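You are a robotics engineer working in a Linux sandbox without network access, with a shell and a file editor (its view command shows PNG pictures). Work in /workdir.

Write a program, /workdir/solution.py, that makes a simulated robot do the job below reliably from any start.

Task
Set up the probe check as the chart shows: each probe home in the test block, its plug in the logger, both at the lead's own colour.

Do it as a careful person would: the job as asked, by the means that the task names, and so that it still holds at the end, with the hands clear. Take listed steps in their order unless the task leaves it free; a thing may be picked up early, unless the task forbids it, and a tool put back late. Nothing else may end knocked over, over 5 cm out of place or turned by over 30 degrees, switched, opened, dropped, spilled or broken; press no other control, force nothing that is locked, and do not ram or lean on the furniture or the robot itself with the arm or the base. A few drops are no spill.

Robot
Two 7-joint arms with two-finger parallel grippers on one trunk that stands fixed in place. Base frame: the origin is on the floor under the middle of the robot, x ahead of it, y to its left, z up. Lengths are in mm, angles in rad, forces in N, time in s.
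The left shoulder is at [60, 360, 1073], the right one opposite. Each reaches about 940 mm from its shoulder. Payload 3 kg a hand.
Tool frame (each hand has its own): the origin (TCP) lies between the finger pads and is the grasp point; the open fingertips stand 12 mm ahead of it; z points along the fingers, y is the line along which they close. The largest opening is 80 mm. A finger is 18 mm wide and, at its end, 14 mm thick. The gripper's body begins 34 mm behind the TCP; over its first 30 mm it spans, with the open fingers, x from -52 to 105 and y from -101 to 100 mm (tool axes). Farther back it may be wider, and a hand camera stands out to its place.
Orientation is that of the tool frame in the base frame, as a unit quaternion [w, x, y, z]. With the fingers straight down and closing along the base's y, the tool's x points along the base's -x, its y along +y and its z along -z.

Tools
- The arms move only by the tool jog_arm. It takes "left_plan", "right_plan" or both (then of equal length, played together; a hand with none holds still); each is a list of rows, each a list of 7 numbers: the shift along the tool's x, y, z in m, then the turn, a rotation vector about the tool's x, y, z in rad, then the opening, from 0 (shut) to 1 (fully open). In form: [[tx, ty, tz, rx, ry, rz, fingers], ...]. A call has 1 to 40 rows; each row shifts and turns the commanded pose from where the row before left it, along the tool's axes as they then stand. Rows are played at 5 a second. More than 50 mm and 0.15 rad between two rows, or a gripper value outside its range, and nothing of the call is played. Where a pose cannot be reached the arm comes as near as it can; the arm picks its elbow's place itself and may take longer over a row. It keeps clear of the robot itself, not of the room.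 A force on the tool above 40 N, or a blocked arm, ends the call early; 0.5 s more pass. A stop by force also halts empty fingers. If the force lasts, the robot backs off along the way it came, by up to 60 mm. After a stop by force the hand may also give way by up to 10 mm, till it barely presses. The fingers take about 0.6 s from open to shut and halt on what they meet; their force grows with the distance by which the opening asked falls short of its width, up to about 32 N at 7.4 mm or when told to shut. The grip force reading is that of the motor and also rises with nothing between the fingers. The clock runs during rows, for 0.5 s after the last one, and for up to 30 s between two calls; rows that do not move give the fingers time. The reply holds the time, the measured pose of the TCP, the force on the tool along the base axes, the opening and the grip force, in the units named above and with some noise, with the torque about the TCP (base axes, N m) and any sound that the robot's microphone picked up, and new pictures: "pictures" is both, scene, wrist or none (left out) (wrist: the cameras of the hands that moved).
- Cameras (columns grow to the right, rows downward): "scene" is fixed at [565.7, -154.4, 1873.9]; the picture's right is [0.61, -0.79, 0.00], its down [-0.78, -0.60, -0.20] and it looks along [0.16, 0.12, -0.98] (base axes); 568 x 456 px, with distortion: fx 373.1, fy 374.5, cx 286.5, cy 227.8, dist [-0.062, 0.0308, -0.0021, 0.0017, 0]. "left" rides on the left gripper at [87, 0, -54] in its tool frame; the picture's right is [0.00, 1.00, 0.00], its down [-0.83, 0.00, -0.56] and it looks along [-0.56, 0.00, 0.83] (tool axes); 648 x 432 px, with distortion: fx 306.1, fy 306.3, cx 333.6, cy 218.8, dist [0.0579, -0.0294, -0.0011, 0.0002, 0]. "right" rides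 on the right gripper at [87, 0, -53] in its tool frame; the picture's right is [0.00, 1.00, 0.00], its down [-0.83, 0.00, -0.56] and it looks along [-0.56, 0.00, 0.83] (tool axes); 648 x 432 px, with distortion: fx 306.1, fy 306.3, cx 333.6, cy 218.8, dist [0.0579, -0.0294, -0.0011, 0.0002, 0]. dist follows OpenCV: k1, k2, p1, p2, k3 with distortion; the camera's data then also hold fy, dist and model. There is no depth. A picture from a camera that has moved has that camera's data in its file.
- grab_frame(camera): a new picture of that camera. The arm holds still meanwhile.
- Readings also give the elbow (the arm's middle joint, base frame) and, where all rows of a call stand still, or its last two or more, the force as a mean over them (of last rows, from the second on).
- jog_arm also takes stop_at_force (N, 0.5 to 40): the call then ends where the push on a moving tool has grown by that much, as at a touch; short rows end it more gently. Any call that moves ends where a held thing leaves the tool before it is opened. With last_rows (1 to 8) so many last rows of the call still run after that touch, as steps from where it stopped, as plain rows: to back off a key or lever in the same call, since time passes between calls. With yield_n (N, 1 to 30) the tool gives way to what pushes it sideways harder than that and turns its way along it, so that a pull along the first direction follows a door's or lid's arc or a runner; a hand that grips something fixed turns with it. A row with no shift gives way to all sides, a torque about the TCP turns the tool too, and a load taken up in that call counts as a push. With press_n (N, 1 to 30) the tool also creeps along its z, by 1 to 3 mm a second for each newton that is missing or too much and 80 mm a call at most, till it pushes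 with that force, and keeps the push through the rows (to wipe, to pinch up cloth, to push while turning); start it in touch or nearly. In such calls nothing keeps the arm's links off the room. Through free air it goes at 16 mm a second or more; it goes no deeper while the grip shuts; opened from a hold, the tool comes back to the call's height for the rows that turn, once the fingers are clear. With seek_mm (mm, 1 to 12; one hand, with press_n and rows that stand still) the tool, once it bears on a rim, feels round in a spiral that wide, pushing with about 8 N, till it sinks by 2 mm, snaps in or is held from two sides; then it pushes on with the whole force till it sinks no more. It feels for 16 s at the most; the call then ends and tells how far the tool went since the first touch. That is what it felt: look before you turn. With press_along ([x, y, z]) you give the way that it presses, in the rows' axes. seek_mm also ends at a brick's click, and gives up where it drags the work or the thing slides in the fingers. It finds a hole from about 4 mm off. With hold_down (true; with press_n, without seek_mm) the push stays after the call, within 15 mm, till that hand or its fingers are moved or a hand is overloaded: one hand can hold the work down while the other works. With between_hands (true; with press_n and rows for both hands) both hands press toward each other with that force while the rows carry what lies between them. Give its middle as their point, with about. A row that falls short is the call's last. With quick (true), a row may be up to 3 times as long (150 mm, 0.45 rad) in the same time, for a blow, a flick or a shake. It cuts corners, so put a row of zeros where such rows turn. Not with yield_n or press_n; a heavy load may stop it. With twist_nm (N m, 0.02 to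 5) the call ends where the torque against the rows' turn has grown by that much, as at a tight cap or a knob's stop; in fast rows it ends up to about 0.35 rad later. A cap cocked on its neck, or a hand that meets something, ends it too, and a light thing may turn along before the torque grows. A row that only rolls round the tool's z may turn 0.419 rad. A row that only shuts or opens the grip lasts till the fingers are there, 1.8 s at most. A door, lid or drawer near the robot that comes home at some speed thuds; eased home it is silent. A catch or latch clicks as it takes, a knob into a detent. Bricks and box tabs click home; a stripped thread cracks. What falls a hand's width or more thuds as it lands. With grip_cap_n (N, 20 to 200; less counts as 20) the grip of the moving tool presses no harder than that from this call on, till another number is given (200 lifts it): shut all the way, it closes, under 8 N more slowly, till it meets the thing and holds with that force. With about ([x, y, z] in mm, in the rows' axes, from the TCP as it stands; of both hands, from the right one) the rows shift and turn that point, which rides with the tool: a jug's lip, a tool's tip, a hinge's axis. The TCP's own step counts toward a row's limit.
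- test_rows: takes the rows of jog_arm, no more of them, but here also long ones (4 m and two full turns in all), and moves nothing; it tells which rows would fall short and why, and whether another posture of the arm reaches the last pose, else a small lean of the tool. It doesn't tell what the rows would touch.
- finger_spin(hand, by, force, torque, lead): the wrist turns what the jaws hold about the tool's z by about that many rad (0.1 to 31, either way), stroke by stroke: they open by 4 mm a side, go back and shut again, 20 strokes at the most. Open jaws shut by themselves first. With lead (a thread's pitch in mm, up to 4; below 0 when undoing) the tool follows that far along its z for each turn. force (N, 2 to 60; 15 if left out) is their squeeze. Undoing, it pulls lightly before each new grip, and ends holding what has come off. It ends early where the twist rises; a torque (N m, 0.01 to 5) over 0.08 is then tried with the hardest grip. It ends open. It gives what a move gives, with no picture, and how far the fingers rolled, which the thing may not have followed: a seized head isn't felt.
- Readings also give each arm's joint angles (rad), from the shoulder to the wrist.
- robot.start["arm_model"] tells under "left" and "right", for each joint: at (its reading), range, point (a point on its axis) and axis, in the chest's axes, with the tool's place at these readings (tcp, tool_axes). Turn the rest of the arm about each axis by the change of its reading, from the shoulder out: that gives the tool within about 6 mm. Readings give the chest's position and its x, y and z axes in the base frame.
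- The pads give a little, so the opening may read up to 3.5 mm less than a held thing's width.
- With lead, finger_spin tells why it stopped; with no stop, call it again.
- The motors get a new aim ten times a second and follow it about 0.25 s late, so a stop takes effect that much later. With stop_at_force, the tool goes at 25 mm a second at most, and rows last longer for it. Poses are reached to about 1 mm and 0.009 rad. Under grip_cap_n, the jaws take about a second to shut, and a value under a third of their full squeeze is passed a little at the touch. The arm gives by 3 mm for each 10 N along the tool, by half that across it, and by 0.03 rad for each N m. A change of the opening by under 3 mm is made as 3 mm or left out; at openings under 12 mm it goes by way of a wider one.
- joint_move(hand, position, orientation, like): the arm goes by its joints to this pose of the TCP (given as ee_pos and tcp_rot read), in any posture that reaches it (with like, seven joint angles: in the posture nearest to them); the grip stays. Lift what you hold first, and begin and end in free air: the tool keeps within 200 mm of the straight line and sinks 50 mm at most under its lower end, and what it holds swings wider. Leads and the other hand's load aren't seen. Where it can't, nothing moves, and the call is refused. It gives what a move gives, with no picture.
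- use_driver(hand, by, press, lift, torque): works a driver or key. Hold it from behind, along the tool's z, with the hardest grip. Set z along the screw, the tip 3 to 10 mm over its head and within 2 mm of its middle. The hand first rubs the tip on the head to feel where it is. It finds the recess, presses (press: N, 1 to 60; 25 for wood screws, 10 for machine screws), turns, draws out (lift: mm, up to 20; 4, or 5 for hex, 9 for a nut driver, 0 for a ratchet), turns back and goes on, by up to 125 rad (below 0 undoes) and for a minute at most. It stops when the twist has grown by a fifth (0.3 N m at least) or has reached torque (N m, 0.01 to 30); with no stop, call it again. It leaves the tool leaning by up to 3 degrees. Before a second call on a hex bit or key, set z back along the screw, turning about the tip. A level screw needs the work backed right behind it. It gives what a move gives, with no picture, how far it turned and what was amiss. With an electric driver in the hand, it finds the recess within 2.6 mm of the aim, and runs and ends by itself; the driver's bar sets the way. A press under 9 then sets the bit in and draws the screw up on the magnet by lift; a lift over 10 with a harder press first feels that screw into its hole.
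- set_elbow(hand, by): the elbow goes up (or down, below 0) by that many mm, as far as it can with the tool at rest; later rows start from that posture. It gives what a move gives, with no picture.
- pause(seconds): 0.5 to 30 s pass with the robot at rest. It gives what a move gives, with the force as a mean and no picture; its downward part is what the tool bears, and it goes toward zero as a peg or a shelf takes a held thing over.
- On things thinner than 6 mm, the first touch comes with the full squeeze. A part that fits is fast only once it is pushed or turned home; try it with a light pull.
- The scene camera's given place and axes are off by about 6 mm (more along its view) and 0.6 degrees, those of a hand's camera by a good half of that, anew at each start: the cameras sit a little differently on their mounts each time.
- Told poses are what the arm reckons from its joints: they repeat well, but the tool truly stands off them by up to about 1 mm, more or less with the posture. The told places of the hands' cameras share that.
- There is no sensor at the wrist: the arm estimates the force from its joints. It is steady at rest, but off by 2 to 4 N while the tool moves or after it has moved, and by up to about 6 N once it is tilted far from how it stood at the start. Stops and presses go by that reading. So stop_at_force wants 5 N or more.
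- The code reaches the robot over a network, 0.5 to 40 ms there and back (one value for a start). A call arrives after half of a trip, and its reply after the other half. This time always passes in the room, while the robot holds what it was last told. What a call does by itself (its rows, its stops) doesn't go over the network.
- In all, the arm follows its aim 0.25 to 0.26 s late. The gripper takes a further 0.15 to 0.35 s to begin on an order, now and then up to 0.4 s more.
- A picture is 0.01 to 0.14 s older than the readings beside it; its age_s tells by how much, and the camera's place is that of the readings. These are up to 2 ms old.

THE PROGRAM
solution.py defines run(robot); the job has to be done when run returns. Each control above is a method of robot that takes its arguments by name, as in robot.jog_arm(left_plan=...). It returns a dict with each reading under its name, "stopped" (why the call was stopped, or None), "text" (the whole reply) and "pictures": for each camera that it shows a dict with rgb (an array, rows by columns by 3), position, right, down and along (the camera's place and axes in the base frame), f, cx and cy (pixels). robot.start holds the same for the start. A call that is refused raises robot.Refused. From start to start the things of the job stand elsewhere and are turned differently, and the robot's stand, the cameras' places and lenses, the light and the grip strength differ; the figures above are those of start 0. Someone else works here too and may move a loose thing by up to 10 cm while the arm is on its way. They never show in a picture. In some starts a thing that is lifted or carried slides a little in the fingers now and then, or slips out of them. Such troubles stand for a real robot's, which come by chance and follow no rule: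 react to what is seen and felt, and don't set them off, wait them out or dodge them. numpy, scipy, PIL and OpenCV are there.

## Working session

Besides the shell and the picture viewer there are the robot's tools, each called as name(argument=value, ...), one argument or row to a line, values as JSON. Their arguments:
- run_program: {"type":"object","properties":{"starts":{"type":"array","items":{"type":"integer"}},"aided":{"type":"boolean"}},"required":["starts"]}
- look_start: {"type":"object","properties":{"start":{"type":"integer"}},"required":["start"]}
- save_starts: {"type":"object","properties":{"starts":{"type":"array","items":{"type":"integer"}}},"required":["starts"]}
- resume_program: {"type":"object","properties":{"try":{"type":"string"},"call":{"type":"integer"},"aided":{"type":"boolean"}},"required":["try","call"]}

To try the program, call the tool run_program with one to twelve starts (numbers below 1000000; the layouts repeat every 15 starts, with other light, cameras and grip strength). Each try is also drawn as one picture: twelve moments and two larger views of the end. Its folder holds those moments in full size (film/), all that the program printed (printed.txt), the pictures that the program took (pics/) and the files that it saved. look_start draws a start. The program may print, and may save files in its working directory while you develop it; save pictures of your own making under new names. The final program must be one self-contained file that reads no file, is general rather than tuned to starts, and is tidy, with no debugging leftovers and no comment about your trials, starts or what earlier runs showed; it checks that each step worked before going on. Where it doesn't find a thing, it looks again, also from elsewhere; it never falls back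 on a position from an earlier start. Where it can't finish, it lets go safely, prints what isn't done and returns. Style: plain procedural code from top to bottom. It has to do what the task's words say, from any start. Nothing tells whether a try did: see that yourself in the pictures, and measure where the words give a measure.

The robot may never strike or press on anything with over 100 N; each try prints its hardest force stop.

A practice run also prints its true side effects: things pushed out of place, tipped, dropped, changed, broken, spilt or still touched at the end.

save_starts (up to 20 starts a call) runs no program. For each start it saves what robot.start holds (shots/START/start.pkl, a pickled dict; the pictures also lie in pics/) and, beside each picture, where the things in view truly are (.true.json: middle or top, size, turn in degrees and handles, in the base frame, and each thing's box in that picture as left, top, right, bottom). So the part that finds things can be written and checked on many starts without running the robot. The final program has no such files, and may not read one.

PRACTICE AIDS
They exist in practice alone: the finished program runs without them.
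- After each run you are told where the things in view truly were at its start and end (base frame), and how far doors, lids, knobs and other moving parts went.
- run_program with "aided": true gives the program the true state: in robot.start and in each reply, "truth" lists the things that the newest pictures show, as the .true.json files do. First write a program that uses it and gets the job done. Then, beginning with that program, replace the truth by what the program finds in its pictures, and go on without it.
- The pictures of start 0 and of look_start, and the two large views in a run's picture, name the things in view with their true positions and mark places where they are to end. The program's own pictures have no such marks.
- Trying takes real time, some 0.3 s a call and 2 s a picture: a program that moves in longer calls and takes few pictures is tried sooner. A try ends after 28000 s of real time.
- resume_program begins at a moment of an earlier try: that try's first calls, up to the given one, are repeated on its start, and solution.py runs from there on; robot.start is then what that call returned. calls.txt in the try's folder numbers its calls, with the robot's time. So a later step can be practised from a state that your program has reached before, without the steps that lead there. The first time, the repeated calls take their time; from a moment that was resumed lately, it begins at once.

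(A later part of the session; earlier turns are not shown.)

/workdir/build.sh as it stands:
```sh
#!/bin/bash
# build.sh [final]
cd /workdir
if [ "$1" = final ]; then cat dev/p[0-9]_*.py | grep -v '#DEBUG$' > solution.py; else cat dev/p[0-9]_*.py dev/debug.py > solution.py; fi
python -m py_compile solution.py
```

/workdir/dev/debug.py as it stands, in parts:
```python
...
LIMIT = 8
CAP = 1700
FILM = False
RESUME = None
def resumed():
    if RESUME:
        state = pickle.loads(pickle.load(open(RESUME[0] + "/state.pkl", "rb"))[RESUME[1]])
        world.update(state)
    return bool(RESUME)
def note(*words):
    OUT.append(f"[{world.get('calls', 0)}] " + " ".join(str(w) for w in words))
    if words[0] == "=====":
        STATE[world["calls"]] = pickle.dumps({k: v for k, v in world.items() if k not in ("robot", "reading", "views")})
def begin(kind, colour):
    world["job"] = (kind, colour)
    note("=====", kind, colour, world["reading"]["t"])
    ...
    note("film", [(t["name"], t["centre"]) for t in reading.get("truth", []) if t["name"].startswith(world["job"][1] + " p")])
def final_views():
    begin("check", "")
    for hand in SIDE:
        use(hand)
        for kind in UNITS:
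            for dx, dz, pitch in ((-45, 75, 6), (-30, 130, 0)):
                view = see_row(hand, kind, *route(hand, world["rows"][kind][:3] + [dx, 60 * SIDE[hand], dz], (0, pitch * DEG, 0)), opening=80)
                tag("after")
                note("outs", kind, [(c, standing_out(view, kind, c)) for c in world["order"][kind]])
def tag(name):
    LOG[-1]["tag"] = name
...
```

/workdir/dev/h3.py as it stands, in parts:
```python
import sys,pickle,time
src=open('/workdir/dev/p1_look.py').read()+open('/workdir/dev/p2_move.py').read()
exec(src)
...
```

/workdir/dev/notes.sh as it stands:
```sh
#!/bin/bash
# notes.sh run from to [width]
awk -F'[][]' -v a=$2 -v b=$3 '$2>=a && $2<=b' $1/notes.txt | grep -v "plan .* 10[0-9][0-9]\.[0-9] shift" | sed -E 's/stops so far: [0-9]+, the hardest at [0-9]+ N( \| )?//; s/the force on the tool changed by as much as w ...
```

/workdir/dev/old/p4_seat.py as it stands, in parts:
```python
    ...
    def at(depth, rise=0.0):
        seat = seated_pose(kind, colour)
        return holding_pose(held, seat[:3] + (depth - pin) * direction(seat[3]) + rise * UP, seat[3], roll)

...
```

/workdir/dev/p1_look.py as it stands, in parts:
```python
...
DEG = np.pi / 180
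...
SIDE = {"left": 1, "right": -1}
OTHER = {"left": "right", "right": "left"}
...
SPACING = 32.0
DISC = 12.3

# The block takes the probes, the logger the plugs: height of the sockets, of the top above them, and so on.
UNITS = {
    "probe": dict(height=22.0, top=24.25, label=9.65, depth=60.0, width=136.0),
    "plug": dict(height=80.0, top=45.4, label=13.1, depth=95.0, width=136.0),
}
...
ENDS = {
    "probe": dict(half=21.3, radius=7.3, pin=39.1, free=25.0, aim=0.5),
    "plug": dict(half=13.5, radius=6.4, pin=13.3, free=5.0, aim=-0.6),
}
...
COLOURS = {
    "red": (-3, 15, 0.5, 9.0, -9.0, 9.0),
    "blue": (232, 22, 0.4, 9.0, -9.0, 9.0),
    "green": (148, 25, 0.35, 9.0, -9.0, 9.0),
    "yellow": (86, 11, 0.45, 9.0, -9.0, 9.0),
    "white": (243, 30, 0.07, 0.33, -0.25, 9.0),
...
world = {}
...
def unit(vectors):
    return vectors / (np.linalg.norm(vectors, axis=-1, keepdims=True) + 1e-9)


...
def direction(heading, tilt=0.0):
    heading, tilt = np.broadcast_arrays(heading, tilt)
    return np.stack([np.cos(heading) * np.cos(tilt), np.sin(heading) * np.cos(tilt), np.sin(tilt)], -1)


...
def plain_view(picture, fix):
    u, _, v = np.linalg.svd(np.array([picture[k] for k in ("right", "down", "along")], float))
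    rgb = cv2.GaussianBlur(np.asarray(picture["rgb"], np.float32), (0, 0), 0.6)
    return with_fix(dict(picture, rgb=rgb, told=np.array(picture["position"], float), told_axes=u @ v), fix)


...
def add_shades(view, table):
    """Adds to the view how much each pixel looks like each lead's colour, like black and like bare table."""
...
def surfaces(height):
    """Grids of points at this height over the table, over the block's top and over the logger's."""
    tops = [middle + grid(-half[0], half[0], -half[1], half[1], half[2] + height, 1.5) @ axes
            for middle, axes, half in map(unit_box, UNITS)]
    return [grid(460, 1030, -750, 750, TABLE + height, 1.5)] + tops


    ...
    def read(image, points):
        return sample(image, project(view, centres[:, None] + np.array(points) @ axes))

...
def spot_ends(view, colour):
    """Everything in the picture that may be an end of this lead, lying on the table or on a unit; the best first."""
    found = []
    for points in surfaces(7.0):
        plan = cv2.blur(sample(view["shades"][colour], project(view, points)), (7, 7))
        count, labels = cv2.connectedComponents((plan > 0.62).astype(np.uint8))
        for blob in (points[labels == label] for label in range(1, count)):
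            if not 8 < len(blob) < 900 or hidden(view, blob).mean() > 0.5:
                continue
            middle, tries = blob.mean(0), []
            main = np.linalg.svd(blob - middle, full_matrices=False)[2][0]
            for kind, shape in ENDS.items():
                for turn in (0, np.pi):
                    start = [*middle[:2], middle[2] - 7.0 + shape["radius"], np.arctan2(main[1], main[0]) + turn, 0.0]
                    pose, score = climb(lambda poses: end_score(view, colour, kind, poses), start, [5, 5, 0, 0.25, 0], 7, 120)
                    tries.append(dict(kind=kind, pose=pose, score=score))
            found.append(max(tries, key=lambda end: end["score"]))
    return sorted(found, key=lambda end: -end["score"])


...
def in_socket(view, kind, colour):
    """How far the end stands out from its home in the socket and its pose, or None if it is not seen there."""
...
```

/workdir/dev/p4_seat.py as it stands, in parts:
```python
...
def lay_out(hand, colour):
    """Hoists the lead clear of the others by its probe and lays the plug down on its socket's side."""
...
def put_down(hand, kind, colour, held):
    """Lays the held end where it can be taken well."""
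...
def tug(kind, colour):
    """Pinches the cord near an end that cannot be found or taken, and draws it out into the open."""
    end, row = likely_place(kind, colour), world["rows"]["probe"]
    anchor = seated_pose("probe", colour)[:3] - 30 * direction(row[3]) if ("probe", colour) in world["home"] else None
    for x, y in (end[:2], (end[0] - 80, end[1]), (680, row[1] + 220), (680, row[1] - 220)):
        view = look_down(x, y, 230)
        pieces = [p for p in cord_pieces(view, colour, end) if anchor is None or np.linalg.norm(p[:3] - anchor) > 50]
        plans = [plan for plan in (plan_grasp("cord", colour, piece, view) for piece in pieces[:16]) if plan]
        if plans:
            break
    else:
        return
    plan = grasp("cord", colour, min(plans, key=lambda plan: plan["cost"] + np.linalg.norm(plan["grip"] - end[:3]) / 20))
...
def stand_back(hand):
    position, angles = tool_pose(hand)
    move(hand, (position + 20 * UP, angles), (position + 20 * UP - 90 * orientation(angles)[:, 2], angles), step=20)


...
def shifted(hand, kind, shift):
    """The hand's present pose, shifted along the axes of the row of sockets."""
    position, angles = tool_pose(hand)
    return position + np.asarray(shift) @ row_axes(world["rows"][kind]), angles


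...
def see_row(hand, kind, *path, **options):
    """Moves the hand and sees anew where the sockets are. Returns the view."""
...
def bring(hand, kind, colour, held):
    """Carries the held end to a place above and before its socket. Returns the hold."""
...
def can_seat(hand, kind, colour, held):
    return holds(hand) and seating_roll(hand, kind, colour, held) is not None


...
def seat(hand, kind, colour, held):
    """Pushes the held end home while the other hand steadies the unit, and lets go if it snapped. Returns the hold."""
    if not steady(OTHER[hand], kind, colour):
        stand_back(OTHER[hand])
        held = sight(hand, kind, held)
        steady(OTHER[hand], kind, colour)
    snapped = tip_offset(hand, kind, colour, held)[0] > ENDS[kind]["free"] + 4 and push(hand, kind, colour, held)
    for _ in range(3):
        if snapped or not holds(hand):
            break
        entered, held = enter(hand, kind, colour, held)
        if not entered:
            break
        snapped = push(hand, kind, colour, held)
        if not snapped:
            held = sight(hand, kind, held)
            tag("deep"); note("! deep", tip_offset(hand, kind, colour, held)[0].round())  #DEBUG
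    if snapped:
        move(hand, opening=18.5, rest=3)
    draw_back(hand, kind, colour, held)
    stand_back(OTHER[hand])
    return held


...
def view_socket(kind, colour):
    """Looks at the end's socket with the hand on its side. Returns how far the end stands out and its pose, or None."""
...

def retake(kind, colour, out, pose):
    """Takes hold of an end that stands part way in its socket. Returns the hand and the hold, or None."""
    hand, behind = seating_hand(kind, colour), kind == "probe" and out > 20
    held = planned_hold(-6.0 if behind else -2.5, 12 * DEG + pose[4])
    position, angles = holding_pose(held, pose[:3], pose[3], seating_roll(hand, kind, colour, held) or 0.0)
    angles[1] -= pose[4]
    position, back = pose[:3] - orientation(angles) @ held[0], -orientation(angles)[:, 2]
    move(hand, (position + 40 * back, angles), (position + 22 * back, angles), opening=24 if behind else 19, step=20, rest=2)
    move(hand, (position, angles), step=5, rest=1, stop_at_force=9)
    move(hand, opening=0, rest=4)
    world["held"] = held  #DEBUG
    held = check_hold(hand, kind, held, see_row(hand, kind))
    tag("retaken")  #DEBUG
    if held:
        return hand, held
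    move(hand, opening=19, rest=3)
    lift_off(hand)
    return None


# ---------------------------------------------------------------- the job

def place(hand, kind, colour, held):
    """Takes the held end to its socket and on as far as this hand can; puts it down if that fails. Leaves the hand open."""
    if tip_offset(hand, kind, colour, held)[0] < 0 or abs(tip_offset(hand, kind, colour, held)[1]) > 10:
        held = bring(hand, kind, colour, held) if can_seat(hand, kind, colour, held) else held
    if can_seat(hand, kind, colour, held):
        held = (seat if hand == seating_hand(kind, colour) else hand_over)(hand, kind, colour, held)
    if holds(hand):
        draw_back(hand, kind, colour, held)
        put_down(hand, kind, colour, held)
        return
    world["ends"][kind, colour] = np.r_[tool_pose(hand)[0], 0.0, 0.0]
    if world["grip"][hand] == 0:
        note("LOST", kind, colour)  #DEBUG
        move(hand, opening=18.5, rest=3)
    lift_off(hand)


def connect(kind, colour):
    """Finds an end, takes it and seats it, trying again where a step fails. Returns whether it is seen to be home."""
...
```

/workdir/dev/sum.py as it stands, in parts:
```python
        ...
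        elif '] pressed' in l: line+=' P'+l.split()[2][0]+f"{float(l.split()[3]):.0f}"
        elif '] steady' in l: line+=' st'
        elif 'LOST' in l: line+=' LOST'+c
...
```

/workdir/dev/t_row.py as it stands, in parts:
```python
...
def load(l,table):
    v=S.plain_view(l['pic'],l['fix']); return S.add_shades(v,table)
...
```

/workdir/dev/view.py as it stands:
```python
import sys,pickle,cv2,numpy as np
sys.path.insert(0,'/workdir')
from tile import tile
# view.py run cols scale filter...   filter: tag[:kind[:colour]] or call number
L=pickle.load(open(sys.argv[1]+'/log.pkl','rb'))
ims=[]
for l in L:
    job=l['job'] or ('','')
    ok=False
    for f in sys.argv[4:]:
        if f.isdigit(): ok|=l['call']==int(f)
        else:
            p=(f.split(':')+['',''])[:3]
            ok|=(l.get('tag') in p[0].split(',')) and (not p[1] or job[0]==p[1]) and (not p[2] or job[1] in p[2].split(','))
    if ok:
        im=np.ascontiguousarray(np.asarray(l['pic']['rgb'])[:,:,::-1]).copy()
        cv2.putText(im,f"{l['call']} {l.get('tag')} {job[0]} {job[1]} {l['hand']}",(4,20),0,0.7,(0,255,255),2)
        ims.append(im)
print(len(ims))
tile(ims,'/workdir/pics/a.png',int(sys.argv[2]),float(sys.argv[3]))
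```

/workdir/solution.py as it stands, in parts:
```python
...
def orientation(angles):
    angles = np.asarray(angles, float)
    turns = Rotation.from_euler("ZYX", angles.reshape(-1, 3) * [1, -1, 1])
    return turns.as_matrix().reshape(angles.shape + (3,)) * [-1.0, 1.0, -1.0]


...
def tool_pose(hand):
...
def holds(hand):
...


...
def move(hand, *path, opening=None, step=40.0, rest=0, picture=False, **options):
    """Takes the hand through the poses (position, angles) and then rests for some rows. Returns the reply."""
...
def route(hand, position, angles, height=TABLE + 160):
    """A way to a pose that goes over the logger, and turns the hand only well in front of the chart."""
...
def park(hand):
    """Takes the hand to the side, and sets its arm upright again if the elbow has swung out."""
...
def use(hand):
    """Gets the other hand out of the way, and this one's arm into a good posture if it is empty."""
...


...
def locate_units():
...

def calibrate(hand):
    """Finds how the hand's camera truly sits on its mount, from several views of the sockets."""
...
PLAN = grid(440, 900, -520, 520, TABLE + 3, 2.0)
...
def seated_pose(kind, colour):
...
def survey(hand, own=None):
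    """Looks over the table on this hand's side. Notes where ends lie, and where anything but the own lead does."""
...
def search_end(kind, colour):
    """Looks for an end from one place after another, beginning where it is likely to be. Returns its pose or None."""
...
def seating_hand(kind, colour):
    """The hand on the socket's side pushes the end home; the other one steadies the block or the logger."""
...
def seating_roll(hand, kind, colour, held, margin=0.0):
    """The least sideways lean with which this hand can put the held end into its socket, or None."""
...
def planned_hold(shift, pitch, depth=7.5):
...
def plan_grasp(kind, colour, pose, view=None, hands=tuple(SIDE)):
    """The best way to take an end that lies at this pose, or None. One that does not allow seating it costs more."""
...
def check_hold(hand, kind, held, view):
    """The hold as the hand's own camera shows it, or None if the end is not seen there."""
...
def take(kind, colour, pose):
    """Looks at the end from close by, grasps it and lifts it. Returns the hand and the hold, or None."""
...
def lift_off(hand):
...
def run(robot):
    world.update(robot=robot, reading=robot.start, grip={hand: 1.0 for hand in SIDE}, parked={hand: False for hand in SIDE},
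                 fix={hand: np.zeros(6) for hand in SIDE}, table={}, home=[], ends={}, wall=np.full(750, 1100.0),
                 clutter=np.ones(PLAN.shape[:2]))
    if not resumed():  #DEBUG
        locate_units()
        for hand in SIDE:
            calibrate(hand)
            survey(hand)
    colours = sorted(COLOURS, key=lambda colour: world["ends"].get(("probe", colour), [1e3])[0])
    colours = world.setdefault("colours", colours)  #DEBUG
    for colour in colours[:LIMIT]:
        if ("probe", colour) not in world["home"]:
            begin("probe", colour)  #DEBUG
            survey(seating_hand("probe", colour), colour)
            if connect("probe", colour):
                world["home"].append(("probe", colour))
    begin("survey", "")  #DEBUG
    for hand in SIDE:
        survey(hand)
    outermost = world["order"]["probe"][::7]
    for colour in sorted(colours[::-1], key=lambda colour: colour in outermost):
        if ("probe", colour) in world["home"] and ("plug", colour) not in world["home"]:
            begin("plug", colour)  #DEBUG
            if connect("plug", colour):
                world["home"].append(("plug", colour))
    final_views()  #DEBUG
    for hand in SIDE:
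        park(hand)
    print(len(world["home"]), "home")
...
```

```bash
cd /workdir && python - <<'E'
p=open('dev/p4_seat.py').read()
p=p.replace('''    anchor = seated_pose("probe", colour)[:3] - 30 * direction(row[3]) if ("probe", colour) in world["home"] else None
''','''    anchor = next((seated_pose(k, colour)[:3] - 30 * direction(row[3]) for k in ENDS if (k, colour) in world["home"]), None)
''')
p=p.replace('''    """Pushes the held end home while the other hand steadies the unit, and lets go if it snapped. Returns the hold."""''',
'''    """Pushes the held end home while the other hand steadies the unit. Returns whether it snapped, and the hold."""''')
p=p.replace('''    stand_back(OTHER[hand])
    return held


def hand_over''','''    stand_back(OTHER[hand])
    return snapped, held


def hand_over''')
a=p.index('def retake(')
p=p[:a]+'''def retake(kind, colour, out, pose):
    """Takes hold of an end that stands part way in its socket. Returns the hand and the hold, or None."""
    hand, behind = seating_hand(kind, colour), kind == "probe" and out > 20
    held = planned_hold(-6.0 if behind else -2.5, 12 * DEG)
    angles = np.array([pose[3], 12 * DEG + pose[4], seating_roll(hand, kind, colour, held) or 0.0])
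    position, back = pose[:3] - orientation(angles) @ held[0], -orientation(angles)[:, 2]
    move(hand, (position + 40 * back, angles), (position + 22 * back, angles), opening=24 if behind else 19, step=20, rest=2)
    move(hand, (position, angles), step=5, rest=1, stop_at_force=9)
    move(hand, opening=0, rest=4)
    world["held"] = held  #DEBUG
    held = check_hold(hand, kind, held, see_row(hand, kind))
    tag("retaken")  #DEBUG
    if held and can_seat(hand, kind, colour, held):
        return hand, held
    move(hand, opening=19, rest=3)
    lift_off(hand)
    return None


# ---------------------------------------------------------------- the job

def deliver(hand, kind, colour, held):
    """Seats the held end or hands it over; puts it down if neither works. Returns whether it snapped home."""
    snapped = False
    if can_seat(hand, kind, colour, held) and hand == seating_hand(kind, colour):
        snapped, held = seat(hand, kind, colour, held)
    elif can_seat(hand, kind, colour, held):
        held = hand_over(hand, kind, colour, held)
    if holds(hand):
        put_down(hand, kind, colour, held)
        return False
    world["ends"][kind, colour] = np.r_[tool_pose(hand)[0], 0.0, 0.0]
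    if world["grip"][hand] == 0:
        note("LOST", kind, colour)  #DEBUG
        move(hand, opening=18.5, rest=3)
    lift_off(hand)
    return snapped


def connect(kind, colour):
    """Finds an end, takes it and seats it, trying again where a step fails. Returns whether it is home."""
    laid = any((other, colour) in world["home"] for other in ENDS)
    pose, snapped, misses = world["ends"].get((kind, colour)), False, 0
    for _ in range(10):
        at_socket = (kind, colour) in world["ends"] and np.linalg.norm((world["ends"][kind, colour] - seated_pose(kind, colour))[:3]) < 45
        standing = view_socket(kind, colour) if at_socket else None
        if standing[0] < HOME if standing else snapped:
            return True
        if standing:
            taken = retake(kind, colour, *standing)
        else:
            pose = search_end(kind, colour) if pose is None or at_socket else pose
            taken = None if pose is None else take(kind, colour, pose)
            misses = 0 if taken else misses + 1
            if misses and (misses > 1 or pose is None or plan_grasp(kind, colour, world["ends"][kind, colour]) is None):
                tug(kind, colour)
        pose, snapped = None, False
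        if taken:
            hand, held = taken
            if not standing and not laid and held[1][0] < 0:
                laid = lay_out(hand, colour)
            if not standing and can_seat(hand, kind, colour, held):
                held = bring(hand, kind, colour, held)
            snapped = deliver(hand, kind, colour, held)
    return snapped


def inspect():
    """Looks at all sockets once more, and strikes off the ends that are not home after all."""
    for hand in SIDE:
        for kind in UNITS:
            use(hand)
            position = world["rows"][kind][:3] + [-30, 60 * SIDE[hand], 130]
            view = see_row(hand, kind, *route(hand, position, (0, 0, 0)), opening=80)
            tag("after")  #DEBUG
            for colour in world["order"][kind]:
                if (kind, colour) in world["home"] and seating_hand(kind, colour) == hand:
                    standing = in_socket(view, kind, colour)
                    standing = standing if standing and standing[0] < HOME else view_socket(kind, colour)
                    if not standing or standing[0] >= HOME:
                        note("! not home", kind, colour)  #DEBUG
                        world["home"].remove((kind, colour))
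                        world["ends"][kind, colour] = seated_pose(kind, colour)


def set_up():
    """All probes first, the nearest lead first; then the plugs the other way round, so each cord comes off the top."""
    if not resumed():  #DEBUG
      if not locate_units():
        print("The test block and the logger were not found.")
        return
      for hand in SIDE:
        if not (calibrate(hand) or calibrate(hand)):
            print("The sockets were not seen well enough to aim at.")
            return
        survey(hand)
    colours = sorted(COLOURS, key=lambda colour: world["ends"].get(("probe", colour), [1e3])[0])
    colours = world.setdefault("colours", colours)[:LIMIT]  #DEBUG
    for _ in range(2):
        for colour in colours:
            if ("probe", colour) not in world["home"]:
                begin("probe", colour)  #DEBUG
                survey(seating_hand("probe", colour), colour)
                if connect("probe", colour):
                    world["home"].append(("probe", colour))
        begin("survey", "")  #DEBUG
        if PROBES_ONLY: return  #DEBUG
        for hand in SIDE:
            survey(hand)
        for colour in colours[::-1]:
            if ("probe", colour) in world["home"] and ("plug", colour) not in world["home"]:
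                begin("plug", colour)  #DEBUG
                if connect("plug", colour):
                    world["home"].append(("plug", colour))
        begin("check", "")  #DEBUG
        inspect()
        if len(world["home"]) == 2 * len(colours):
            return


def let_go(hand):
    """Lowers whatever the hand still holds onto the table, opens the hand and takes it aside."""
    if holds(hand):
        use(hand)
        above = world["rows"]["probe"][:3] + [-70, 230 * SIDE[hand], 0]
        move(hand, shifted(hand, "probe", [-45, 0, 0]), *route(hand, above, (0, 12 * DEG, 0)), step=15)
        move(hand, opening=30, rest=3)
    park(hand)


def run(robot):
    world.update(robot=robot, reading=robot.start, grip={hand: 1.0 for hand in SIDE}, parked={hand: False for hand in SIDE},
                 fix={hand: np.zeros(6) for hand in SIDE}, table={}, home=[], ends={}, wall=np.full(750, 1100.0),
                 clutter=np.ones(PLAN.shape[:2]))
    try:
        set_up()
    except robot.Refused as refusal:
        print("Stopped, as a move was refused:", refusal)
    for hand in sorted(SIDE, key=holds):
        let_go(hand)
    undone = [f"{colour} {kind}" for colour in COLOURS for kind in ENDS if (kind, colour) not in world["home"]]
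    print("Not home: " + ", ".join(undone) if undone else "All probes and plugs are home.")
'''
open('dev/p4_seat.py','w').write(p)
p=open('dev/p1_look.py').read()
p=p.replace('''DISC = 12.3
''','''DISC = 12.3
HOME = 2.5
''')
open('dev/p1_look.py','w').write(p)
p=open('dev/debug.py').read()
a=p.index('def final_views'); b=p.index('def tag(')
p=p[:a]+p[b:]
p=p.replace('FILM = False','FILM = False\nPROBES_ONLY = False').replace('CAP = 1700','CAP = 2300')
open('dev/debug.py','w').write(p)
E
python - <<'E'
p=open('/workdir/dev/p4_seat.py').read()
p=p.replace('''    if not resumed():  #DEBUG
      if not locate_units():
        print("The test block and the logger were not found.")
        return
      for hand in SIDE:
        if not (calibrate(hand) or calibrate(hand)):
            print("The sockets were not seen well enough to aim at.")
            return
        survey(hand)
''','''    if not get_ready():
        print("The sockets of the test block and the logger were not found.")
        return
''')
p=p.replace('''def set_up():''','''def get_ready():
    """Finds the block and the logger, calibrates both hands' cameras and finds the leads. Returns whether that worked."""
    if resumed(): return True  #DEBUG
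    if not locate_units():
        return False
    for hand in SIDE:
        if not (calibrate(hand) or calibrate(hand)):
            return False
        survey(hand)
    return True


def set_up():''')
open('/workdir/dev/p4_seat.py','w').write(p)
E
./build.sh && cat > dev/t_tops.py <<'E'
import sys,pickle,glob,numpy as np,time
sys.path.insert(0,'/workdir')
import solution as S
for run in sys.argv[2:]:
    L=pickle.load(open(run+'/log.pkl','rb'))
    n=0;t=time.time()
    for l in L:
        if l.get('tag') not in sys.argv[1].split(','): continue
        S.world.update(rows=dict(l['rows']),order=l['order'],home=list(l['home']))
        v=S.add_shades(S.plain_view(l['pic'],l['fix']),l['table']);n+=1
        for c in S.COLOURS:
            for e in S.spot_ends(v,c):
                if e['pose'][2]>760 and e['score']>0.8: print(run[-2:],l['call'],l['tag'],l['job'],c,e['kind'],e['pose'].round(1),round(e['score'],2),[k for k in S.ENDS if (k,c) in l['home']])
    print(n,(time.time()-t)/n)
E
python dev/t_tops.py survey,search,after runs/016_start3[12]
```

```text
31 19 survey None white plug [761.5 -36.9 871.8   3.6   0. ] 0.86 []
31 509 search ('plug', 'green') red plug [731.5  33.2 792.6   2.9   0. ] 1.57 ['probe']
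31 509 search ('plug', 'green') blue plug [762.1  72.2 871.8   1.5   0. ] 0.86 ['probe', 'plug']
31 509 search ('plug', 'green') green plug [771.5 -39.3 871.8   2.5   0. ] 1.14 ['probe']
31 509 search ('plug', 'green') green plug [760.7  33.3 871.8  -1.6   0. ] 0.82 ['probe']
31 509 search ('plug', 'green') white probe [ 714.8 -120.3  793.5    3.1    0. ] 1.11 ['probe', 'plug']
31 509 search ('plug', 'green') white plug [690.4 -62.6 792.6  -0.2   0. ] 0.88 ['probe', 'plug']
31 509 search ('plug', 'green') white plug [694.4  30.8 792.6  -0.    0. ] 0.86 ['probe', 'plug']
31 509 search ('plug', 'green') white probe [688.7 -15.  793.5   1.7   0. ] 0.81 ['probe', 'plug']
31 509 search ('plug', 'green') purple plug [ 743.4 -112.8  792.6   -1.4    0. ] 0.99 ['probe', 'plug']
31 510 search ('plug', 'green') red plug [734.8  31.8 792.6   3.1   0. ] 1.32 ['probe']
31 510 search ('plug', 'green') green plug [715.8  66.5 792.6   3.2   0. ] 1.24 ['probe']
31 510 search ('plug', 'green') yellow plug [688.3  13.6 792.6   4.8   0. ] 0.81 ['probe', 'plug']
31 511 search ('plug', 'green') red plug [731.3  30.9 792.6   3.3   0. ] 1.31 ['probe']
31 511 search ('plug', 'green') blue plug [742.5  48.2 792.6   1.9   0. ] 1.06 ['probe', 'plug']
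31 511 search ('plug', 'green') yellow plug [760.8 -21.3 792.6   4.9   0. ] 1.12 ['probe', 'plug']
31 511 search ('plug', 'green') white plug [722.6 131.6 792.6   3.    0. ] 1.19 ['probe', 'plug']
31 512 search ('plug', 'green') red plug [726.8  34.  792.6   3.1   0. ] 1.65 ['probe']
31 512 search ('plug', 'green') blue plug [734.5  72.7 792.6   3.1   0. ] 0.82 ['probe', 'plug']
31 512 search ('plug', 'green') green plug [ 712.2 -109.2  792.6    3.3    0. ] 1.24 ['probe']
31 517 search ('plug', 'green') white plug [ 833.5 -139.3  871.8    1.     0. ] 0.83 ['probe', 'plug']
31 525 search ('plug', 'red') blue plug [742.4  46.2 792.6   1.6   0. ] 0.86 ['probe', 'plug']
31 525 search ('plug', 'red') white plug [847.8 117.5 871.8   5.2   0. ] 0.89 ['probe', 'plug']
31 529 search ('plug', 'red') blue plug [742.4  46.6 792.6   1.6   0. ] 0.87 ['probe', 'plug']
31 529 search ('plug', 'red') white plug [848.1 116.3 871.8  -1.1   0. ] 0.92 ['probe', 'plug']
31 533 search ('plug', 'red') blue plug [742.2  42.9 792.6   4.7   0. ] 0.81 ['probe', 'plug']
31 533 search ('plug', 'red') yellow probe [748.1 -18.7 793.5   2.7   0. ] 0.84 ['probe', 'plug']
31 533 search ('plug', 'red') white plug [849.9 115.9 871.8  -1.1   0. ] 0.91 ['probe', 'plug']
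31 537 search ('plug', 'red') blue plug [742.3  47.5 792.6   1.6   0. ] 0.84 ['probe', 'plug']
31 537 search ('plug', 'red') white plug [848.5 117.1 871.8   5.2   0. ] 0.92 ['probe', 'plug']
31 540 search ('plug', 'red') yellow plug [725.6 -15.  792.6   2.6   0. ] 0.82 ['probe', 'plug']
31 541 search ('plug', 'red') blue plug [742.2  50.1 792.6   1.6   0. ] 0.86 ['probe', 'plug']
31 541 search ('plug', 'red') yellow probe [748.8 -19.6 793.5   2.8   0. ] 0.81 ['probe', 'plug']
31 541 search ('plug', 'red') white plug [848.  115.8 871.8  -1.1   0. ] 0.93 ['probe', 'plug']
31 573 after ('check', '') white plug [805.4 -68.5 871.8  -1.3   0. ] 0.88 ['probe', 'plug']
31 575 after ('check', '') white plug [730.6  47.  792.6   0.9   0. ] 0.96 ['probe', 'plug']
31 577 after ('check', '') white plug [813.   64.9 871.8   0.9   0. ] 0.81 ['probe', 'plug']
31 578 after ('check', '') white plug [846.1   1.1 871.8  -2.    0. ] 1.06 ['probe', 'plug']
51 1.7225810172511082
32 326 survey ('probe', 'white') white plug [764.2 -19.5 871.8   0.5   0. ] 0.82 []
32 527 search ('plug', 'red') blue plug [682.2  85.5 792.6  -0.5   0. ] 0.82 ['probe', 'plug']
32 527 search ('plug', 'red') white plug [785.3 146.5 871.8   4.8   0. ] 0.81 ['probe', 'plug']
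32 529 search ('plug', 'red') blue plug [686.8  76.7 792.6  -0.5   0. ] 0.81 ['probe', 'plug']
32 529 search ('plug', 'red') yellow plug [689.9  16.2 792.6  -0.3   0. ] 0.88 ['probe', 'plug']
32 529 search ('plug', 'red') white plug [825.5 129.7 871.8   2.9   0. ] 0.86 ['probe', 'plug']
32 529 search ('plug', 'red') white probe [695.8  55.3 793.5  -0.7   0. ] 0.85 ['probe', 'plug']
32 530 search ('plug', 'red') white plug [785.2 146.9 871.8   4.8   0. ] 0.81 ['probe', 'plug']
32 532 search ('plug', 'red') blue plug [687.1  76.9 792.6  -0.5   0. ] 0.81 ['probe', 'plug']
32 532 search ('plug', 'red') white plug [825.  128.7 871.8   2.9   0. ] 0.87 ['probe', 'plug']
32 532 search ('plug', 'red') white probe [696.1  55.4 793.5  -0.7   0. ] 0.86 ['probe', 'plug']
32 533 search ('plug', 'red') white plug [785.4 146.8 871.8   4.8   0. ] 0.81 ['probe', 'plug']
32 535 search ('plug', 'red') blue plug [686.9  76.4 792.6  -0.5   0. ] 0.83 ['probe', 'plug']
32 535 search ('plug', 'red') white plug [824.9 129.6 871.8   2.9   0. ] 0.86 ['probe', 'plug']
32 535 search ('plug', 'red') white probe [696.1  55.1 793.5  -0.7   0. ] 0.85 ['probe', 'plug']
32 538 search ('plug', 'red') blue plug [686.5  76.8 792.6  -0.5   0. ] 0.81 ['probe', 'plug']
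32 538 search ('plug', 'red') yellow plug [689.3  16.7 792.6   6.    0. ] 0.85 ['probe', 'plug']
32 538 search ('plug', 'red') white plug [823.6 130.9 871.8   2.9   0. ] 0.87 ['probe', 'plug']
32 538 search ('plug', 'red') white probe [695.9  55.3 793.5  -0.7   0. ] 0.87 ['probe', 'plug']
32 541 search ('plug', 'red') blue plug [686.7  76.4 792.6  -0.5   0. ] 0.82 ['probe', 'plug']
32 541 search ('plug', 'red') yellow plug [689.5  15.3 792.6   5.9   0. ] 0.82 ['probe', 'plug']
32 541 search ('plug', 'red') white plug [826.3 127.2 871.8   2.9   0. ] 0.86 ['probe', 'plug']
32 541 search ('plug', 'red') white probe [695.7  55.2 793.5  -0.7   0. ] 0.86 ['probe', 'plug']
32 567 after ('check', '') yellow plug [737.2  19.6 792.6   3.1   0. ] 0.83 ['probe', 'plug']
32 568 after ('check', '') yellow plug [745.4  16.7 792.6   3.    0. ] 1.0 ['probe', 'plug']
32 568 after ('check', '') white probe [680.7 -17.2 793.5   1.6   0. ] 0.86 ['probe', 'plug']
32 569 after ('check', '') green plug [677.3  46.9 792.6  -0.6   0. ] 0.9 ['probe', 'plug']
32 569 after ('check', '') white plug [818.  149.3 871.8   0.3   0. ] 1.03 ['probe', 'plug']
32 569 after ('check', '') white plug [841.3 113.2 871.8  -0.7   0. ] 0.89 ['probe', 'plug']
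32 569 after ('check', '') white probe [683.9 -16.2 793.5   1.6   0. ] 0.85 ['probe', 'plug']
32 569 after ('check', '') orange plug [854.7 132.7 871.8   3.4   0. ] 1.0 ['probe', 'plug']
32 570 after ('check', '') blue plug [675.5  73.6 792.6  -0.8   0. ] 0.88 ['probe', 'plug']
32 570 after ('check', '') blue plug [763.4  92.3 871.8   1.6   0. ] 0.83 ['probe', 'plug']
32 570 after ('check', '') white probe [847.7 133.2 872.7  -1.7   0. ] 0.89 ['probe', 'plug']
32 570 after ('check', '') white probe [712.8 100.8 793.5   3.2   0. ] 0.84 ['probe', 'plug']
32 573 after ('check', '') white plug [704.2 100.1 792.6   3.4   0. ] 1.18 ['probe', 'plug']
32 573 after ('check', '') white plug [ 707.8 -119.3  792.6    1.9    0. ] 0.81 ['probe', 'plug']
32 574 after ('check', '') white probe [703.2  89.8 793.5   3.3   0. ] 0.82 ['probe', 'plug']
32 574 after ('check', '') purple plug [684.4 -89.3 792.6   4.9   0. ] 0.82 ['probe', 'plug']
32 575 after ('check', '') white probe [707.2  86.4 793.5   3.2   0. ] 1.08 ['probe', 'plug']
32 575 after ('check', '') white plug [850.1  57.3 871.8   3.6   0. ] 0.92 ['probe', 'plug']
32 575 after ('check', '') white plug [717.   63.5 792.6   3.    0. ] 0.83 ['probe', 'plug']
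32 575 after ('check', '') white plug [767.7  -8.8 871.8  -1.5   0. ] 0.81 ['probe', 'plug']
32 575 after ('check', '') brown plug [848.  136.  871.8   3.9   0. ] 1.04 ['probe', 'plug']
32 575 after ('check', '') purple plug [686.2 -87.7 792.6   4.8   0. ] 0.97 ['probe', 'plug']
32 576 after ('check', '') white probe [709.5 114.6 793.5  -0.    0. ] 1.04 ['probe', 'plug']
32 576 after ('check', '') white probe [710.6  77.8 793.5   3.3   0. ] 1.0 ['probe', 'plug']
32 576 after ('check', '') white plug [721.3  53.9 792.6   2.7   0. ] 0.93 ['probe', 'plug']
32 576 after ('check', '') white plug [698.   49.  792.6  -0.7   0. ] 0.9 ['probe', 'plug']
32 576 after ('check', '') white probe [850.6  98.7 872.7   1.9   0. ] 0.85 ['probe', 'plug']
32 576 after ('check', '') purple plug [687.4 -84.5 792.6   1.7   0. ] 0.86 ['probe', 'plug']
39 1.968604998710828
```

```bash
cd /workdir && python - <<'E'
p=open('dev/p1_look.py').read()
p=p.replace('''    for points in surfaces(7.0):
        plan =''','''    for points, doubt in zip(surfaces(7.0), (0.0, 0.25, 0.25)):
        plan =''').replace('tries.append(dict(kind=kind, pose=pose, score=score))','tries.append(dict(kind=kind, pose=pose, score=score - doubt))')
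open('dev/p1_look.py','w').write(p)
E
sed -i 's/^PROBES_ONLY = .*/PROBES_ONLY = True/' dev/debug.py && ./build.sh && python -m pyflakes solution.py 2>/dev/null; echo ok
```

```text
ok
```

run_program(
  starts=[45,34],
  aided=true,
)

```text
start 45: the program ran to its end; ended at 940 s after 412 calls; force stops 1, the hardest at 40 N; side effects: none; picture: runs/017_start45/film.png
truly, at the start (base frame, mm): red lead middle [753.0, 319.0, 743.0]; red probe middle [718.0, 191.0, 747.0], turned -7.0 degrees; red plug middle [759.0, 206.0, 746.0], turned -7.0 degrees; blue lead middle [903.0, -279.0, 743.0]; blue probe middle [884.0, -147.0, 747.0], turned -180.0 degrees; blue plug middle [922.0, -167.0, 746.0], turned 0.0 degrees; green lead middle [545.0, 278.0, 743.0]; green probe middle [570.0, 146.0, 747.0], turned -160.0 degrees; green plug middle [603.0, 180.0, 746.0], turned 20.0 degrees; yellow lead middle [681.0, -386.0, 743.0]; yellow probe middle [644.0, -258.0, 747.0], turned -170.0 degrees; yellow plug middle [685.0, -273.0, 746.0], turned -176.0 degrees; white lead middle [848.0, 341.0, 743.0]; white probe middle [881.0, 211.0, 747.0], turned -157.0 degrees; white plug middle [911.0, 247.0, 746.0], turned 23.0 degrees; brown lead middle [738.0, -379.0, 743.0]
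truly, at the end (base frame, mm): red lead middle [533.0, 186.0, 745.0]; red probe middle [654.0, 98.0, 762.0], turned 93.0 degrees; red plug middle [622.0, 317.0, 747.0], turned 131.0 degrees; blue lead middle [531.0, 80.0, 748.0]; blue probe middle [655.0, 66.0, 762.0], turned -89.0 degrees; blue plug middle [613.0, 191.0, 747.0], turned -49.0 degrees; green lead middle [531.0, 127.0, 744.0]; green probe middle [656.0, 34.0, 762.0], turned -87.0 degrees; green plug middle [608.0, 267.0, 747.0], turned 134.0 degrees; yellow lead middle [551.0, 97.0, 746.0]; yellow probe middle [658.0, 2.0, 762.0], turned 92.0 degrees; yellow plug middle [663.0, 199.0, 747.0], turned -59.0 degrees; white lead middle [550.0, -123.0, 753.0]; white probe middle [659.0, -30.0, 762.0], turned 92.0 degrees; white plug middle [669.0, -188.0, 747.0], turned 76.0 degrees; brown lead middle [580.0, -169.0, 749.0]
Not home: red plug, blue plug, green plug, yellow plug, white plug, brown plug, purple plug, orange plug

start 34: the program ran to its end; ended at 863 s after 381 calls; force stops 0; side effects: none; picture: runs/017_start34/film.png
truly, at the start (base frame, mm): red lead middle [746.0, 356.0, 743.0]; red probe middle [722.0, 224.0, 747.0], turned -2.0 degrees; red plug middle [762.0, 244.0, 746.0], turned -2.0 degrees; blue lead middle [895.0, -389.0, 743.0]; blue probe middle [869.0, -258.0, 747.0], turned -177.0 degrees; blue plug middle [908.0, -276.0, 746.0], turned 3.0 degrees; green lead middle [592.0, 322.0, 743.0]; green probe middle [567.0, 191.0, 747.0], turned 179.0 degrees; green plug middle [610.0, 210.0, 746.0], turned -1.0 degrees; yellow lead middle [631.0, -406.0, 743.0]; yellow probe middle [664.0, -277.0, 747.0], turned 157.0 degrees; yellow plug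 middle [692.0, -310.0, 746.0], turned -23.0 degrees; white lead middle [846.0, 361.0, 743.0]; white probe middle [852.0, 227.0, 747.0], turned -168.0 degrees; white plug middle [889.0, 256.0, 746.0], turned 12.0 degrees; brown lead middle [816.0, -320.0, 743.0]
truly, at the end (base frame, mm): red lead middle [543.0, 191.0, 745.0]; red probe middle [651.0, 95.0, 762.0], turned 97.0 degrees; red plug middle [643.0, 318.0, 747.0], turned 128.0 degrees; blue lead middle [513.0, 152.0, 744.0]; blue probe middle [654.0, 63.0, 762.0], turned 93.0 degrees; blue plug middle [579.0, 282.0, 747.0], turned 117.0 degrees; green lead middle [530.0, 122.0, 744.0]; green probe middle [656.0, 31.0, 762.0], turned -87.0 degrees; green plug middle [607.0, 262.0, 747.0], turned 135.0 degrees; yellow lead middle [552.0, 94.0, 749.0]; yellow probe middle [658.0, -1.0, 762.0], turned 93.0 degrees; yellow plug middle [666.0, 192.0, 747.0], turned 118.0 degrees; white lead middle [552.0, -126.0, 752.0]; white probe middle [659.0, -33.0, 762.0], turned 93.0 degrees; white plug middle [672.0, -193.0, 747.0], turned 73.0 degrees; brown lead middle [574.0, -157.0, 749.0]
Not home: red plug, blue plug, green plug, yellow plug, white plug, brown plug, purple plug, orange plug
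```

```bash
cd /workdir && sed -i "s/elif '\] steady' in l/elif '] in socket' in l: line+=' o'+l.split()[5]+('?' if float(l.split()[-1])<=0.55 else '')\n        elif '! posture' in l: pass\n        elif '] steady' in l/" dev/sum.py && python dev/sum.py runs/017*; python - <<'E'
import pickle,numpy as np
for r in (45,34):
    L=pickle.load(open(f'/workdir/runs/017_start{r}/log.pkl','rb'))
    N=open(f'/workdir/runs/017_start{r}/notes.txt').read().split('\n')
    for l in L:
        if l.get('tag') in('socket','retaken'):
            t=[t for t in l['truth'] or [] if t['name']==l['job'][1]+' probe']
            n=[' '.join(x.split()[1:]) for x in N if x.startswith(f"[{l['call']}]") and ('in socket' in x or 'hold' in x)]
            if n and ('hold' in n[0] or float(n[0].split()[4])>3): print(l['call'],l['tag'],n,[{k:v for k,v in x.items() if k in('centre','tilt','turn')} for x in t], np.round(l['pose'][1]*57.3,1))
E
```

```text
## runs/017_start34
19@59 probe orange: h spot[584,-322],1.0 st e6 SNAP40 o-1.5
56@138 probe green: h spot[584,286],1.1 st e6 SNAP41 o-1.0
93@220 probe purple: h spot[596,-234],3.9 e5 ! left 14.0 o24.5 st e6 SNAP39 o-1.0
146@339 probe yellow: h spot[656,220],1.6 e5 ! left 15.0 o24.0 st e6 SNAP41 o-1.0
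200@458 probe red: h spot[604,348],0.2 st e5 SNAP40 o-0.5
236@537 probe brown: h spot[682,-290],0.7 st e7 SNAP40 o0.0
272@619 probe white: h spot[662,-212],5.3 e6 ! left 14.0 o24.0 st e6 SNAP41 o-1.0
325@733 probe blue: h spot[566,302],4.7 R? e6 ! left 15.0 o24.0 st e6 SNAP41 o-0.5
380@859 survey :
## runs/017_start45
19@60 probe green: h spot[584,292],1.0 st e6 SNAP41 o-1.5
57@146 probe orange: h spot[592,-382],0.3 st e7 SNAP41 o-1.5
94@229 probe purple: h spot[584,-252],2.7 e6 ! left 14.0 o24.0 o24.0 o24.0 st R? e7 F40154 SNAP48 o-0.5
166@374 probe yellow: h spot[654,222],1.9 e6 ! left 15.0 o24.0 st e6 SNAP41 o-1.5
220@495 probe red: h spot[598,352],0.2 st e6 SNAP41 o-1.5
256@575 probe brown: h spot[678,-290],0.7 st e5 SNAP40 o-1.5
293@656 probe white: h spot[664,-212],3.4 e6 ! left 15.0 o26.5 st e6 SNAP41 o-1.0
347@773 probe blue: h spot[802,-350],2.0 h spot[586,210],6.0 R? R? R? e7 ! left 14.0 o25.0 R? st e5 SNAP40 o-1.5
411@937 survey :
118 socket ['in socket purple probe 24.0 [1.33 5.31] [620.09 -94.75 758.14] 1.06'] [] [ 2.2 11.6 -0.2]
122 retaken ['hold [-5.65 0.41 14.08] yaw -0.7 pitch 14.59 share 0.78'] [] [ 3.2 17.4 -0.1]
125 socket ['in socket purple probe 24.0 [1.33 5.31] [620.21 -94.65 758.5 ] 1.1'] [] [ 2.2 11.9  0. ]
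129 retaken ['hold [-4.89 0.46 15.01] yaw -0.74 pitch 14.54 share 0.85'] [] [ 3.2 17.3 -0.1]
132 socket ['in socket purple probe 24.0 [1.33 5.31] [620.22 -94.57 758.3 ] 1.06'] [] [ 1.8 12.2  0.3]
136 retaken ['hold [-6.18 0.52 6.83] yaw -0.51 pitch 14.76 share 0.68'] [] [ 3.  17.3  0.2]
191 socket ['in socket yellow probe 24.0 [0. 5.31] [618.61 -0.41 758.55] 1.17'] [{'centre': [631.0, 1.0, 760.0], 'tilt': 92}] [ 2.6 12.4 -0.2]
195 retaken ['hold [-5.85 -0.82 5.1 ] yaw 0.2 pitch 16.06 share 0.78'] [{'centre': [631.0, 0.0, 761.0], 'tilt': 91}] [ 2.5 17.6  0.1]
317 socket ['in socket white probe 26.5 [0. 2.55] [617.52 -30.56 760.31] 1.08'] [{'centre': [631.0, -31.0, 760.0], 'tilt': 92}] [ 2.2 11.9  0.1]
321 retaken ['hold [-6.57 0.52 9.51] yaw -0.15 pitch 11.58 share 0.71'] [{'centre': [631.0, -31.0, 760.0], 'tilt': 92}] [ 2.5 14.8 -0.3]
382 socket ['in socket blue probe 25.0 [0. 3.98] [615.31 63.53 759.32] 1.17'] [{'centre': [628.0, 65.0, 760.0], 'tilt': 92}] [ 2.2 11.7 -0.1]
386 retaken ['hold [-5.9 -0.67 8.43] yaw 0.66 pitch 12.72 share 0.82'] [{'centre': [628.0, 64.0, 761.0], 'tilt': 92}] [ 2.3 15.9  0. ]
118 socket ['in socket purple probe 24.5 [0. 3.85] [621.45 -99.58 758.7 ] 1.14'] [] [ 4.2 12.1 -0.1]
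122 retaken ['hold [-6.05 -0.27 7.24] yaw 0.32 pitch 12.64 share 0.77'] [] [ 3.3 15.8 -0.2]
171 socket ['in socket yellow probe 24.0 [0. 5.31] [616.86 -3.26 758.29] 1.21'] [{'centre': [630.0, -2.0, 760.0], 'tilt': 92}] [ 3.4 11.8 -0.1]
175 retaken ['hold [-4.89 0.36 6.75] yaw 0.11 pitch 13.92 share 0.74'] [{'centre': [630.0, -3.0, 760.0], 'tilt': 92}] [ 3.1 17.2  0.3]
296 socket ['in socket white probe 24.0 [-1.33 5.31] [619.39 -34.58 757.45] 1.15'] [{'centre': [633.0, -34.0, 761.0], 'tilt': 92}] [ 3.5 12.1 -0.1]
300 retaken ['hold [-6.48 0. 7.21] yaw -0.08 pitch 14.47 share 0.82'] [{'centre': [633.0, -34.0, 761.0], 'tilt': 92}] [ 2.1 17.6 -0.3]
351 socket ['in socket blue probe 24.0 [-1.33 5.31] [613.82 61.84 758.22] 1.11'] [{'centre': [627.0, 62.0, 760.0], 'tilt': 92}] [ 3.4 11.9  0.1]
355 retaken ['hold [-5.5 0.23 5.96] yaw 0.2 pitch 14.87 share 0.78'] [{'centre': [627.0, 62.0, 761.0], 'tilt': 92}] [ 1.9 17.6  0.2]
```

```bash
cd /workdir && dev/notes.sh runs/017_start45 133 166 200 | grep -v "plan"; python dev/view.py runs/017_start45 3 0.8 retaken,near,entered:probe:purple hover,search,tugged:probe:blue
```

```text
[133] r 322.5 [606.1 -95.6 786.] [3.2 17.3 -0.1] err [0.6 -0.2 0.1] F [-0.3, 0.6, -0.8] o 23.9 
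[134] r 324.3 [611.2 -94.4 765.] [3.3 17.3 0.2] err [-0.8 0.6 0.1] F [0.6, 1.0, -1.4] o 23.9 
[135] r 326.4 [611.4 -95.3 765.1] [3.1 17.3 0.2] err F [1.3, -1.5, -0.9] o 12.5 
[136] r 327.5 [611.4 -95.3 765.1] [3. 17.3 0.2] err F [1.4, -1.7, -0.9] o 12.5 
[136] row (([0.8 , 0.22, -0.29, 0.]), 70)
[136] hold [-6.18 0.52 6.83] yaw -0.51 pitch 14.76 share 0.68
[136] steady [689.68 45.6 804.09] 142 0 28 137.792239241551
[137] l 332.2 [689. 51.2 813.9] [1.8 -0. -32.5] err [-0.5 -0.4 -0.2] F [-2.4, 0.3, -0.5] o 0.0 
[138] l 333.9 [690.5 46.7 803.5] [1.9 0. -32.5] err [0.8 1.1 5.4] F [-3.2, 1.8, 3.3] o 0.0 stopped in row 6 (left hand): TOUCH
[139] l 335.9 [690.4 46.7 803.2] [1.9 0.5 -32.6] err F [-3.8, 2.8, 27.2] o 0.0 
[140] r 337.8 [580.1 -95.7 765.1] [2.9 17.3 0.] err [0.1 0.8 -0.1] F [0.4, 0.8, -1.7] H[-3.3, 2.4, 26.9] o 12.5 
[141] r 339.1 [582.9 -95.7 768.2] [2.4 15.1 0.3] err [-0.2 -0.5 0.5] F [0.6, -0.8, -2.6] H[-4.0, 3.0, 27.5] o 12.5 
[141] row None
[141] hold [-5.89 0.75 6.78] yaw 0.03 pitch 15.52 share 0.66
[141] offset [-15.48 0.4 0.01] [0.63 -0.45]
[142] r 342.4 [589.9 -95.8 768.] [2.4 15.1 0.3] err [-0.5 0.1 -0.2] F [-1.3, 0.0, -1.1] H[-3.8, 2.8, 27.4] o 12.5 
[142] row (([-4.75, -2.8 , 0.86, -0.01]), 45)
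[142] hold [-6.04 0.66 6.78] yaw 0.1 pitch 15.46 share 0.75
[142] offset [-2.89 2.69 -0.95]
[143] r 344.0 [588.4 -97.9 769.1] [2.4 15.1 0.3] err [0.5 0.6 0.2] F [1.5, -0.3, -0.5] H[-3.9, 2.7, 27.3] o 12.5 
[143] offset [-4.44 0.62 0.15]
[144] r 344.9 [591.1 -99. 768.6] [2.4 15.1 0.3] err [0.2 -0.5 -0.3] F [0.3, -1.0, -1.7] H[-4.1, 2.8, 27.6] o 12.5 
[144] offset [-1.77 -0.54 -0.35]
[145] r 346.6 [598.2 -98.6 768.7] [2.4 15.1 0.3] err [-0.7 -0.1 -0.1] F [-0.2, -0.1, -0.2] H[-3.9, 2.7, 27.3] o 12.5 
[145] row (([-0.75, -0.66, 0.27, -0.01]), 50)
[145] hold [-5.92 0.29 6.71] yaw 0.1 pitch 15.45 share 0.78
[145] entered [6.74 0.01 -0.46]
[146] r 348.1 [598.2 -98.6 768.7] [2.4 15.1 0.3] err [0. 0. 0.4] F [-0.2, -0.1, -0.4] H[-3.9, 2.6, 27.4] o 12.5 
[147] r 349.3 [602.6 -96.6 768.8] [2.9 14.7 -0.] err [-0.1 1.9 0.1] F [-2.1, 3.5, -1.2] H[-4.0, 2.7, 27.5] o 12.5 
[148] r 350.4 [606.6 -96.8 768.7] [3. 14.7 -0.] err [-0.5 -0.5 -0.1] F [-2.3, 3.9, -3.3] H[-3.8, 2.7, 27.4] o 12.5 
[149] r 351.5 [611.6 -96.6 768.4] [3. 14.7 -0.] err [0.5 -0.2 -0.1] F [-2.6, 4.9, -0.1] H[-3.6, 2.5, 27.3] o 12.5 
[150] r 352.6 [613.2 -96.1 768.2] [2.9 14.7 -0.1] err [-2.9 0. -0.2] F [-8.4, 3.3, 0.1] H[-3.3, 2.3, 27.0] o 12.5 
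[151] r 353.7 [618.8 -95.7 767.9] [2.8 14.6 -0.1] err [1.1 0.1 -0.3] F [-6.2, 3.7, -2.1] H[-4.3, 2.9, 28.9] o 12.3 
[152] r 354.6 [620.2 -95.3 767.6] [2.7 14.6 -0.1] err [-1.6 0.1 -0.2] F [-10.6, 1.6, -0.8] H[-4.2, 2.8, 28.6] o 12.3 
[153] r 355.6 [622.6 -95.3 767.5] [2.6 14.6 -0.1] err [-0.6 -0.1 -0.1] F [-12.4, 0.6, 1.0] H[-3.5, 2.8, 28.6] o 12.3 
[154] r 356.4 [626.3 -95.5 767.3] [2.7 14.6 -0.1] err [0.7 -0.2 -0.2] F [4.7, 2.3, -3.4] o 12.3 stopped in row 2 (left hand): the force on the tool passed its limit at 40 N (the readings are from afte
[155] l 358.4 [691.4 46.1 803.4] [2.1 1.1 -32.9] err F [-3.2, -0.1, 27.9] o 0.0 
[156] r 359.3 [626.2 -95.5 767.2] [2.7 14.7 -0.2] err [-3. -0.1 0.1] F [-3.3, -0.5, -1.0] H[-2.5, -0.2, 27.2] o 12.3 
[157] r 360.2 [627.9 -95.1 767.1] [2.7 14.7 -0.2] err [-1.3 0.4 -0.1] F [-9.0, -0.2, -0.2] H[-2.0, -0.4, 27.0] o 12.3 
[158] r 361.1 [630.6 -95.1 767.] [2.7 14.7 -0.2] err [-0.3 -0. -0.1] F [-7.1, -1.0, 2.0] H[-2.2, -0.5, 27.1] o 12.3 
[159] r 362.0 [633.2 -94.9 767.] [2.7 14.7 -0.2] err [-0.4 0.2 -0.1] F [-7.0, -0.2, 1.6] H[-2.2, -0.3, 27.0] o 12.3 
[160] r 362.9 [635.5 -94.8 767.2] [2.7 14.5 -0.2] err [-0.7 0.1 0.2] F [-7.8, 2.7, 0.6] H[-2.2, -0.5, 27.3] o 12.3 
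[161] r 363.9 [639.6 -94.8 767.1] [2.8 14.6 -0.2] err [1.1 -0.2 -0.1] F [-7.3, 1.4, 0.7] H[-2.3, -0.3, 27.0] o 12.3 heard: snap | 
[161] pushed [48.14 3.46 -2.63]
[162] r 366.2 [639.2 -94.8 767.6] [2.8 14.6 -0.1] err F [-0.4, -0.2, -2.5] H[-2.7, 0.0, 27.5] o 18.3 
[163] l 368.1 [685.5 94.7 884.2] [2.2 0.6 -32.6] err [-2.5 -0.2 -14.7] F [-2.5, -0.2, -3.3] o 0.0 
[164] r 369.4 [627.5 -95.4 815.] [2.8 14.6 -0.2] err [0.3 -0.1 -0.5] F [-0.2, 0.0, -1.7] o 18.3 
[165] l 372.8 [390.5 450. 1030.3] [0. 0.5 -0.3] err [0.5 0. 0.3] F [-0.5, 0.9, -4.0] o 0.0 
[166] r 374.1 [620.8 -95.4 826.5] [1. 12.2 0.2] err [-0.6 0.5 0.3] F [0.6, 0.1, -0.2] o 50.3 
[166] row (([6.01, 2.61, -0.52, 0.02]), 272)
[166] in socket purple probe -0.5 [0.57 0.57] [646.38 -93.74 762.59] 1.0
[166] ===== probe yellow 374.1
14
```

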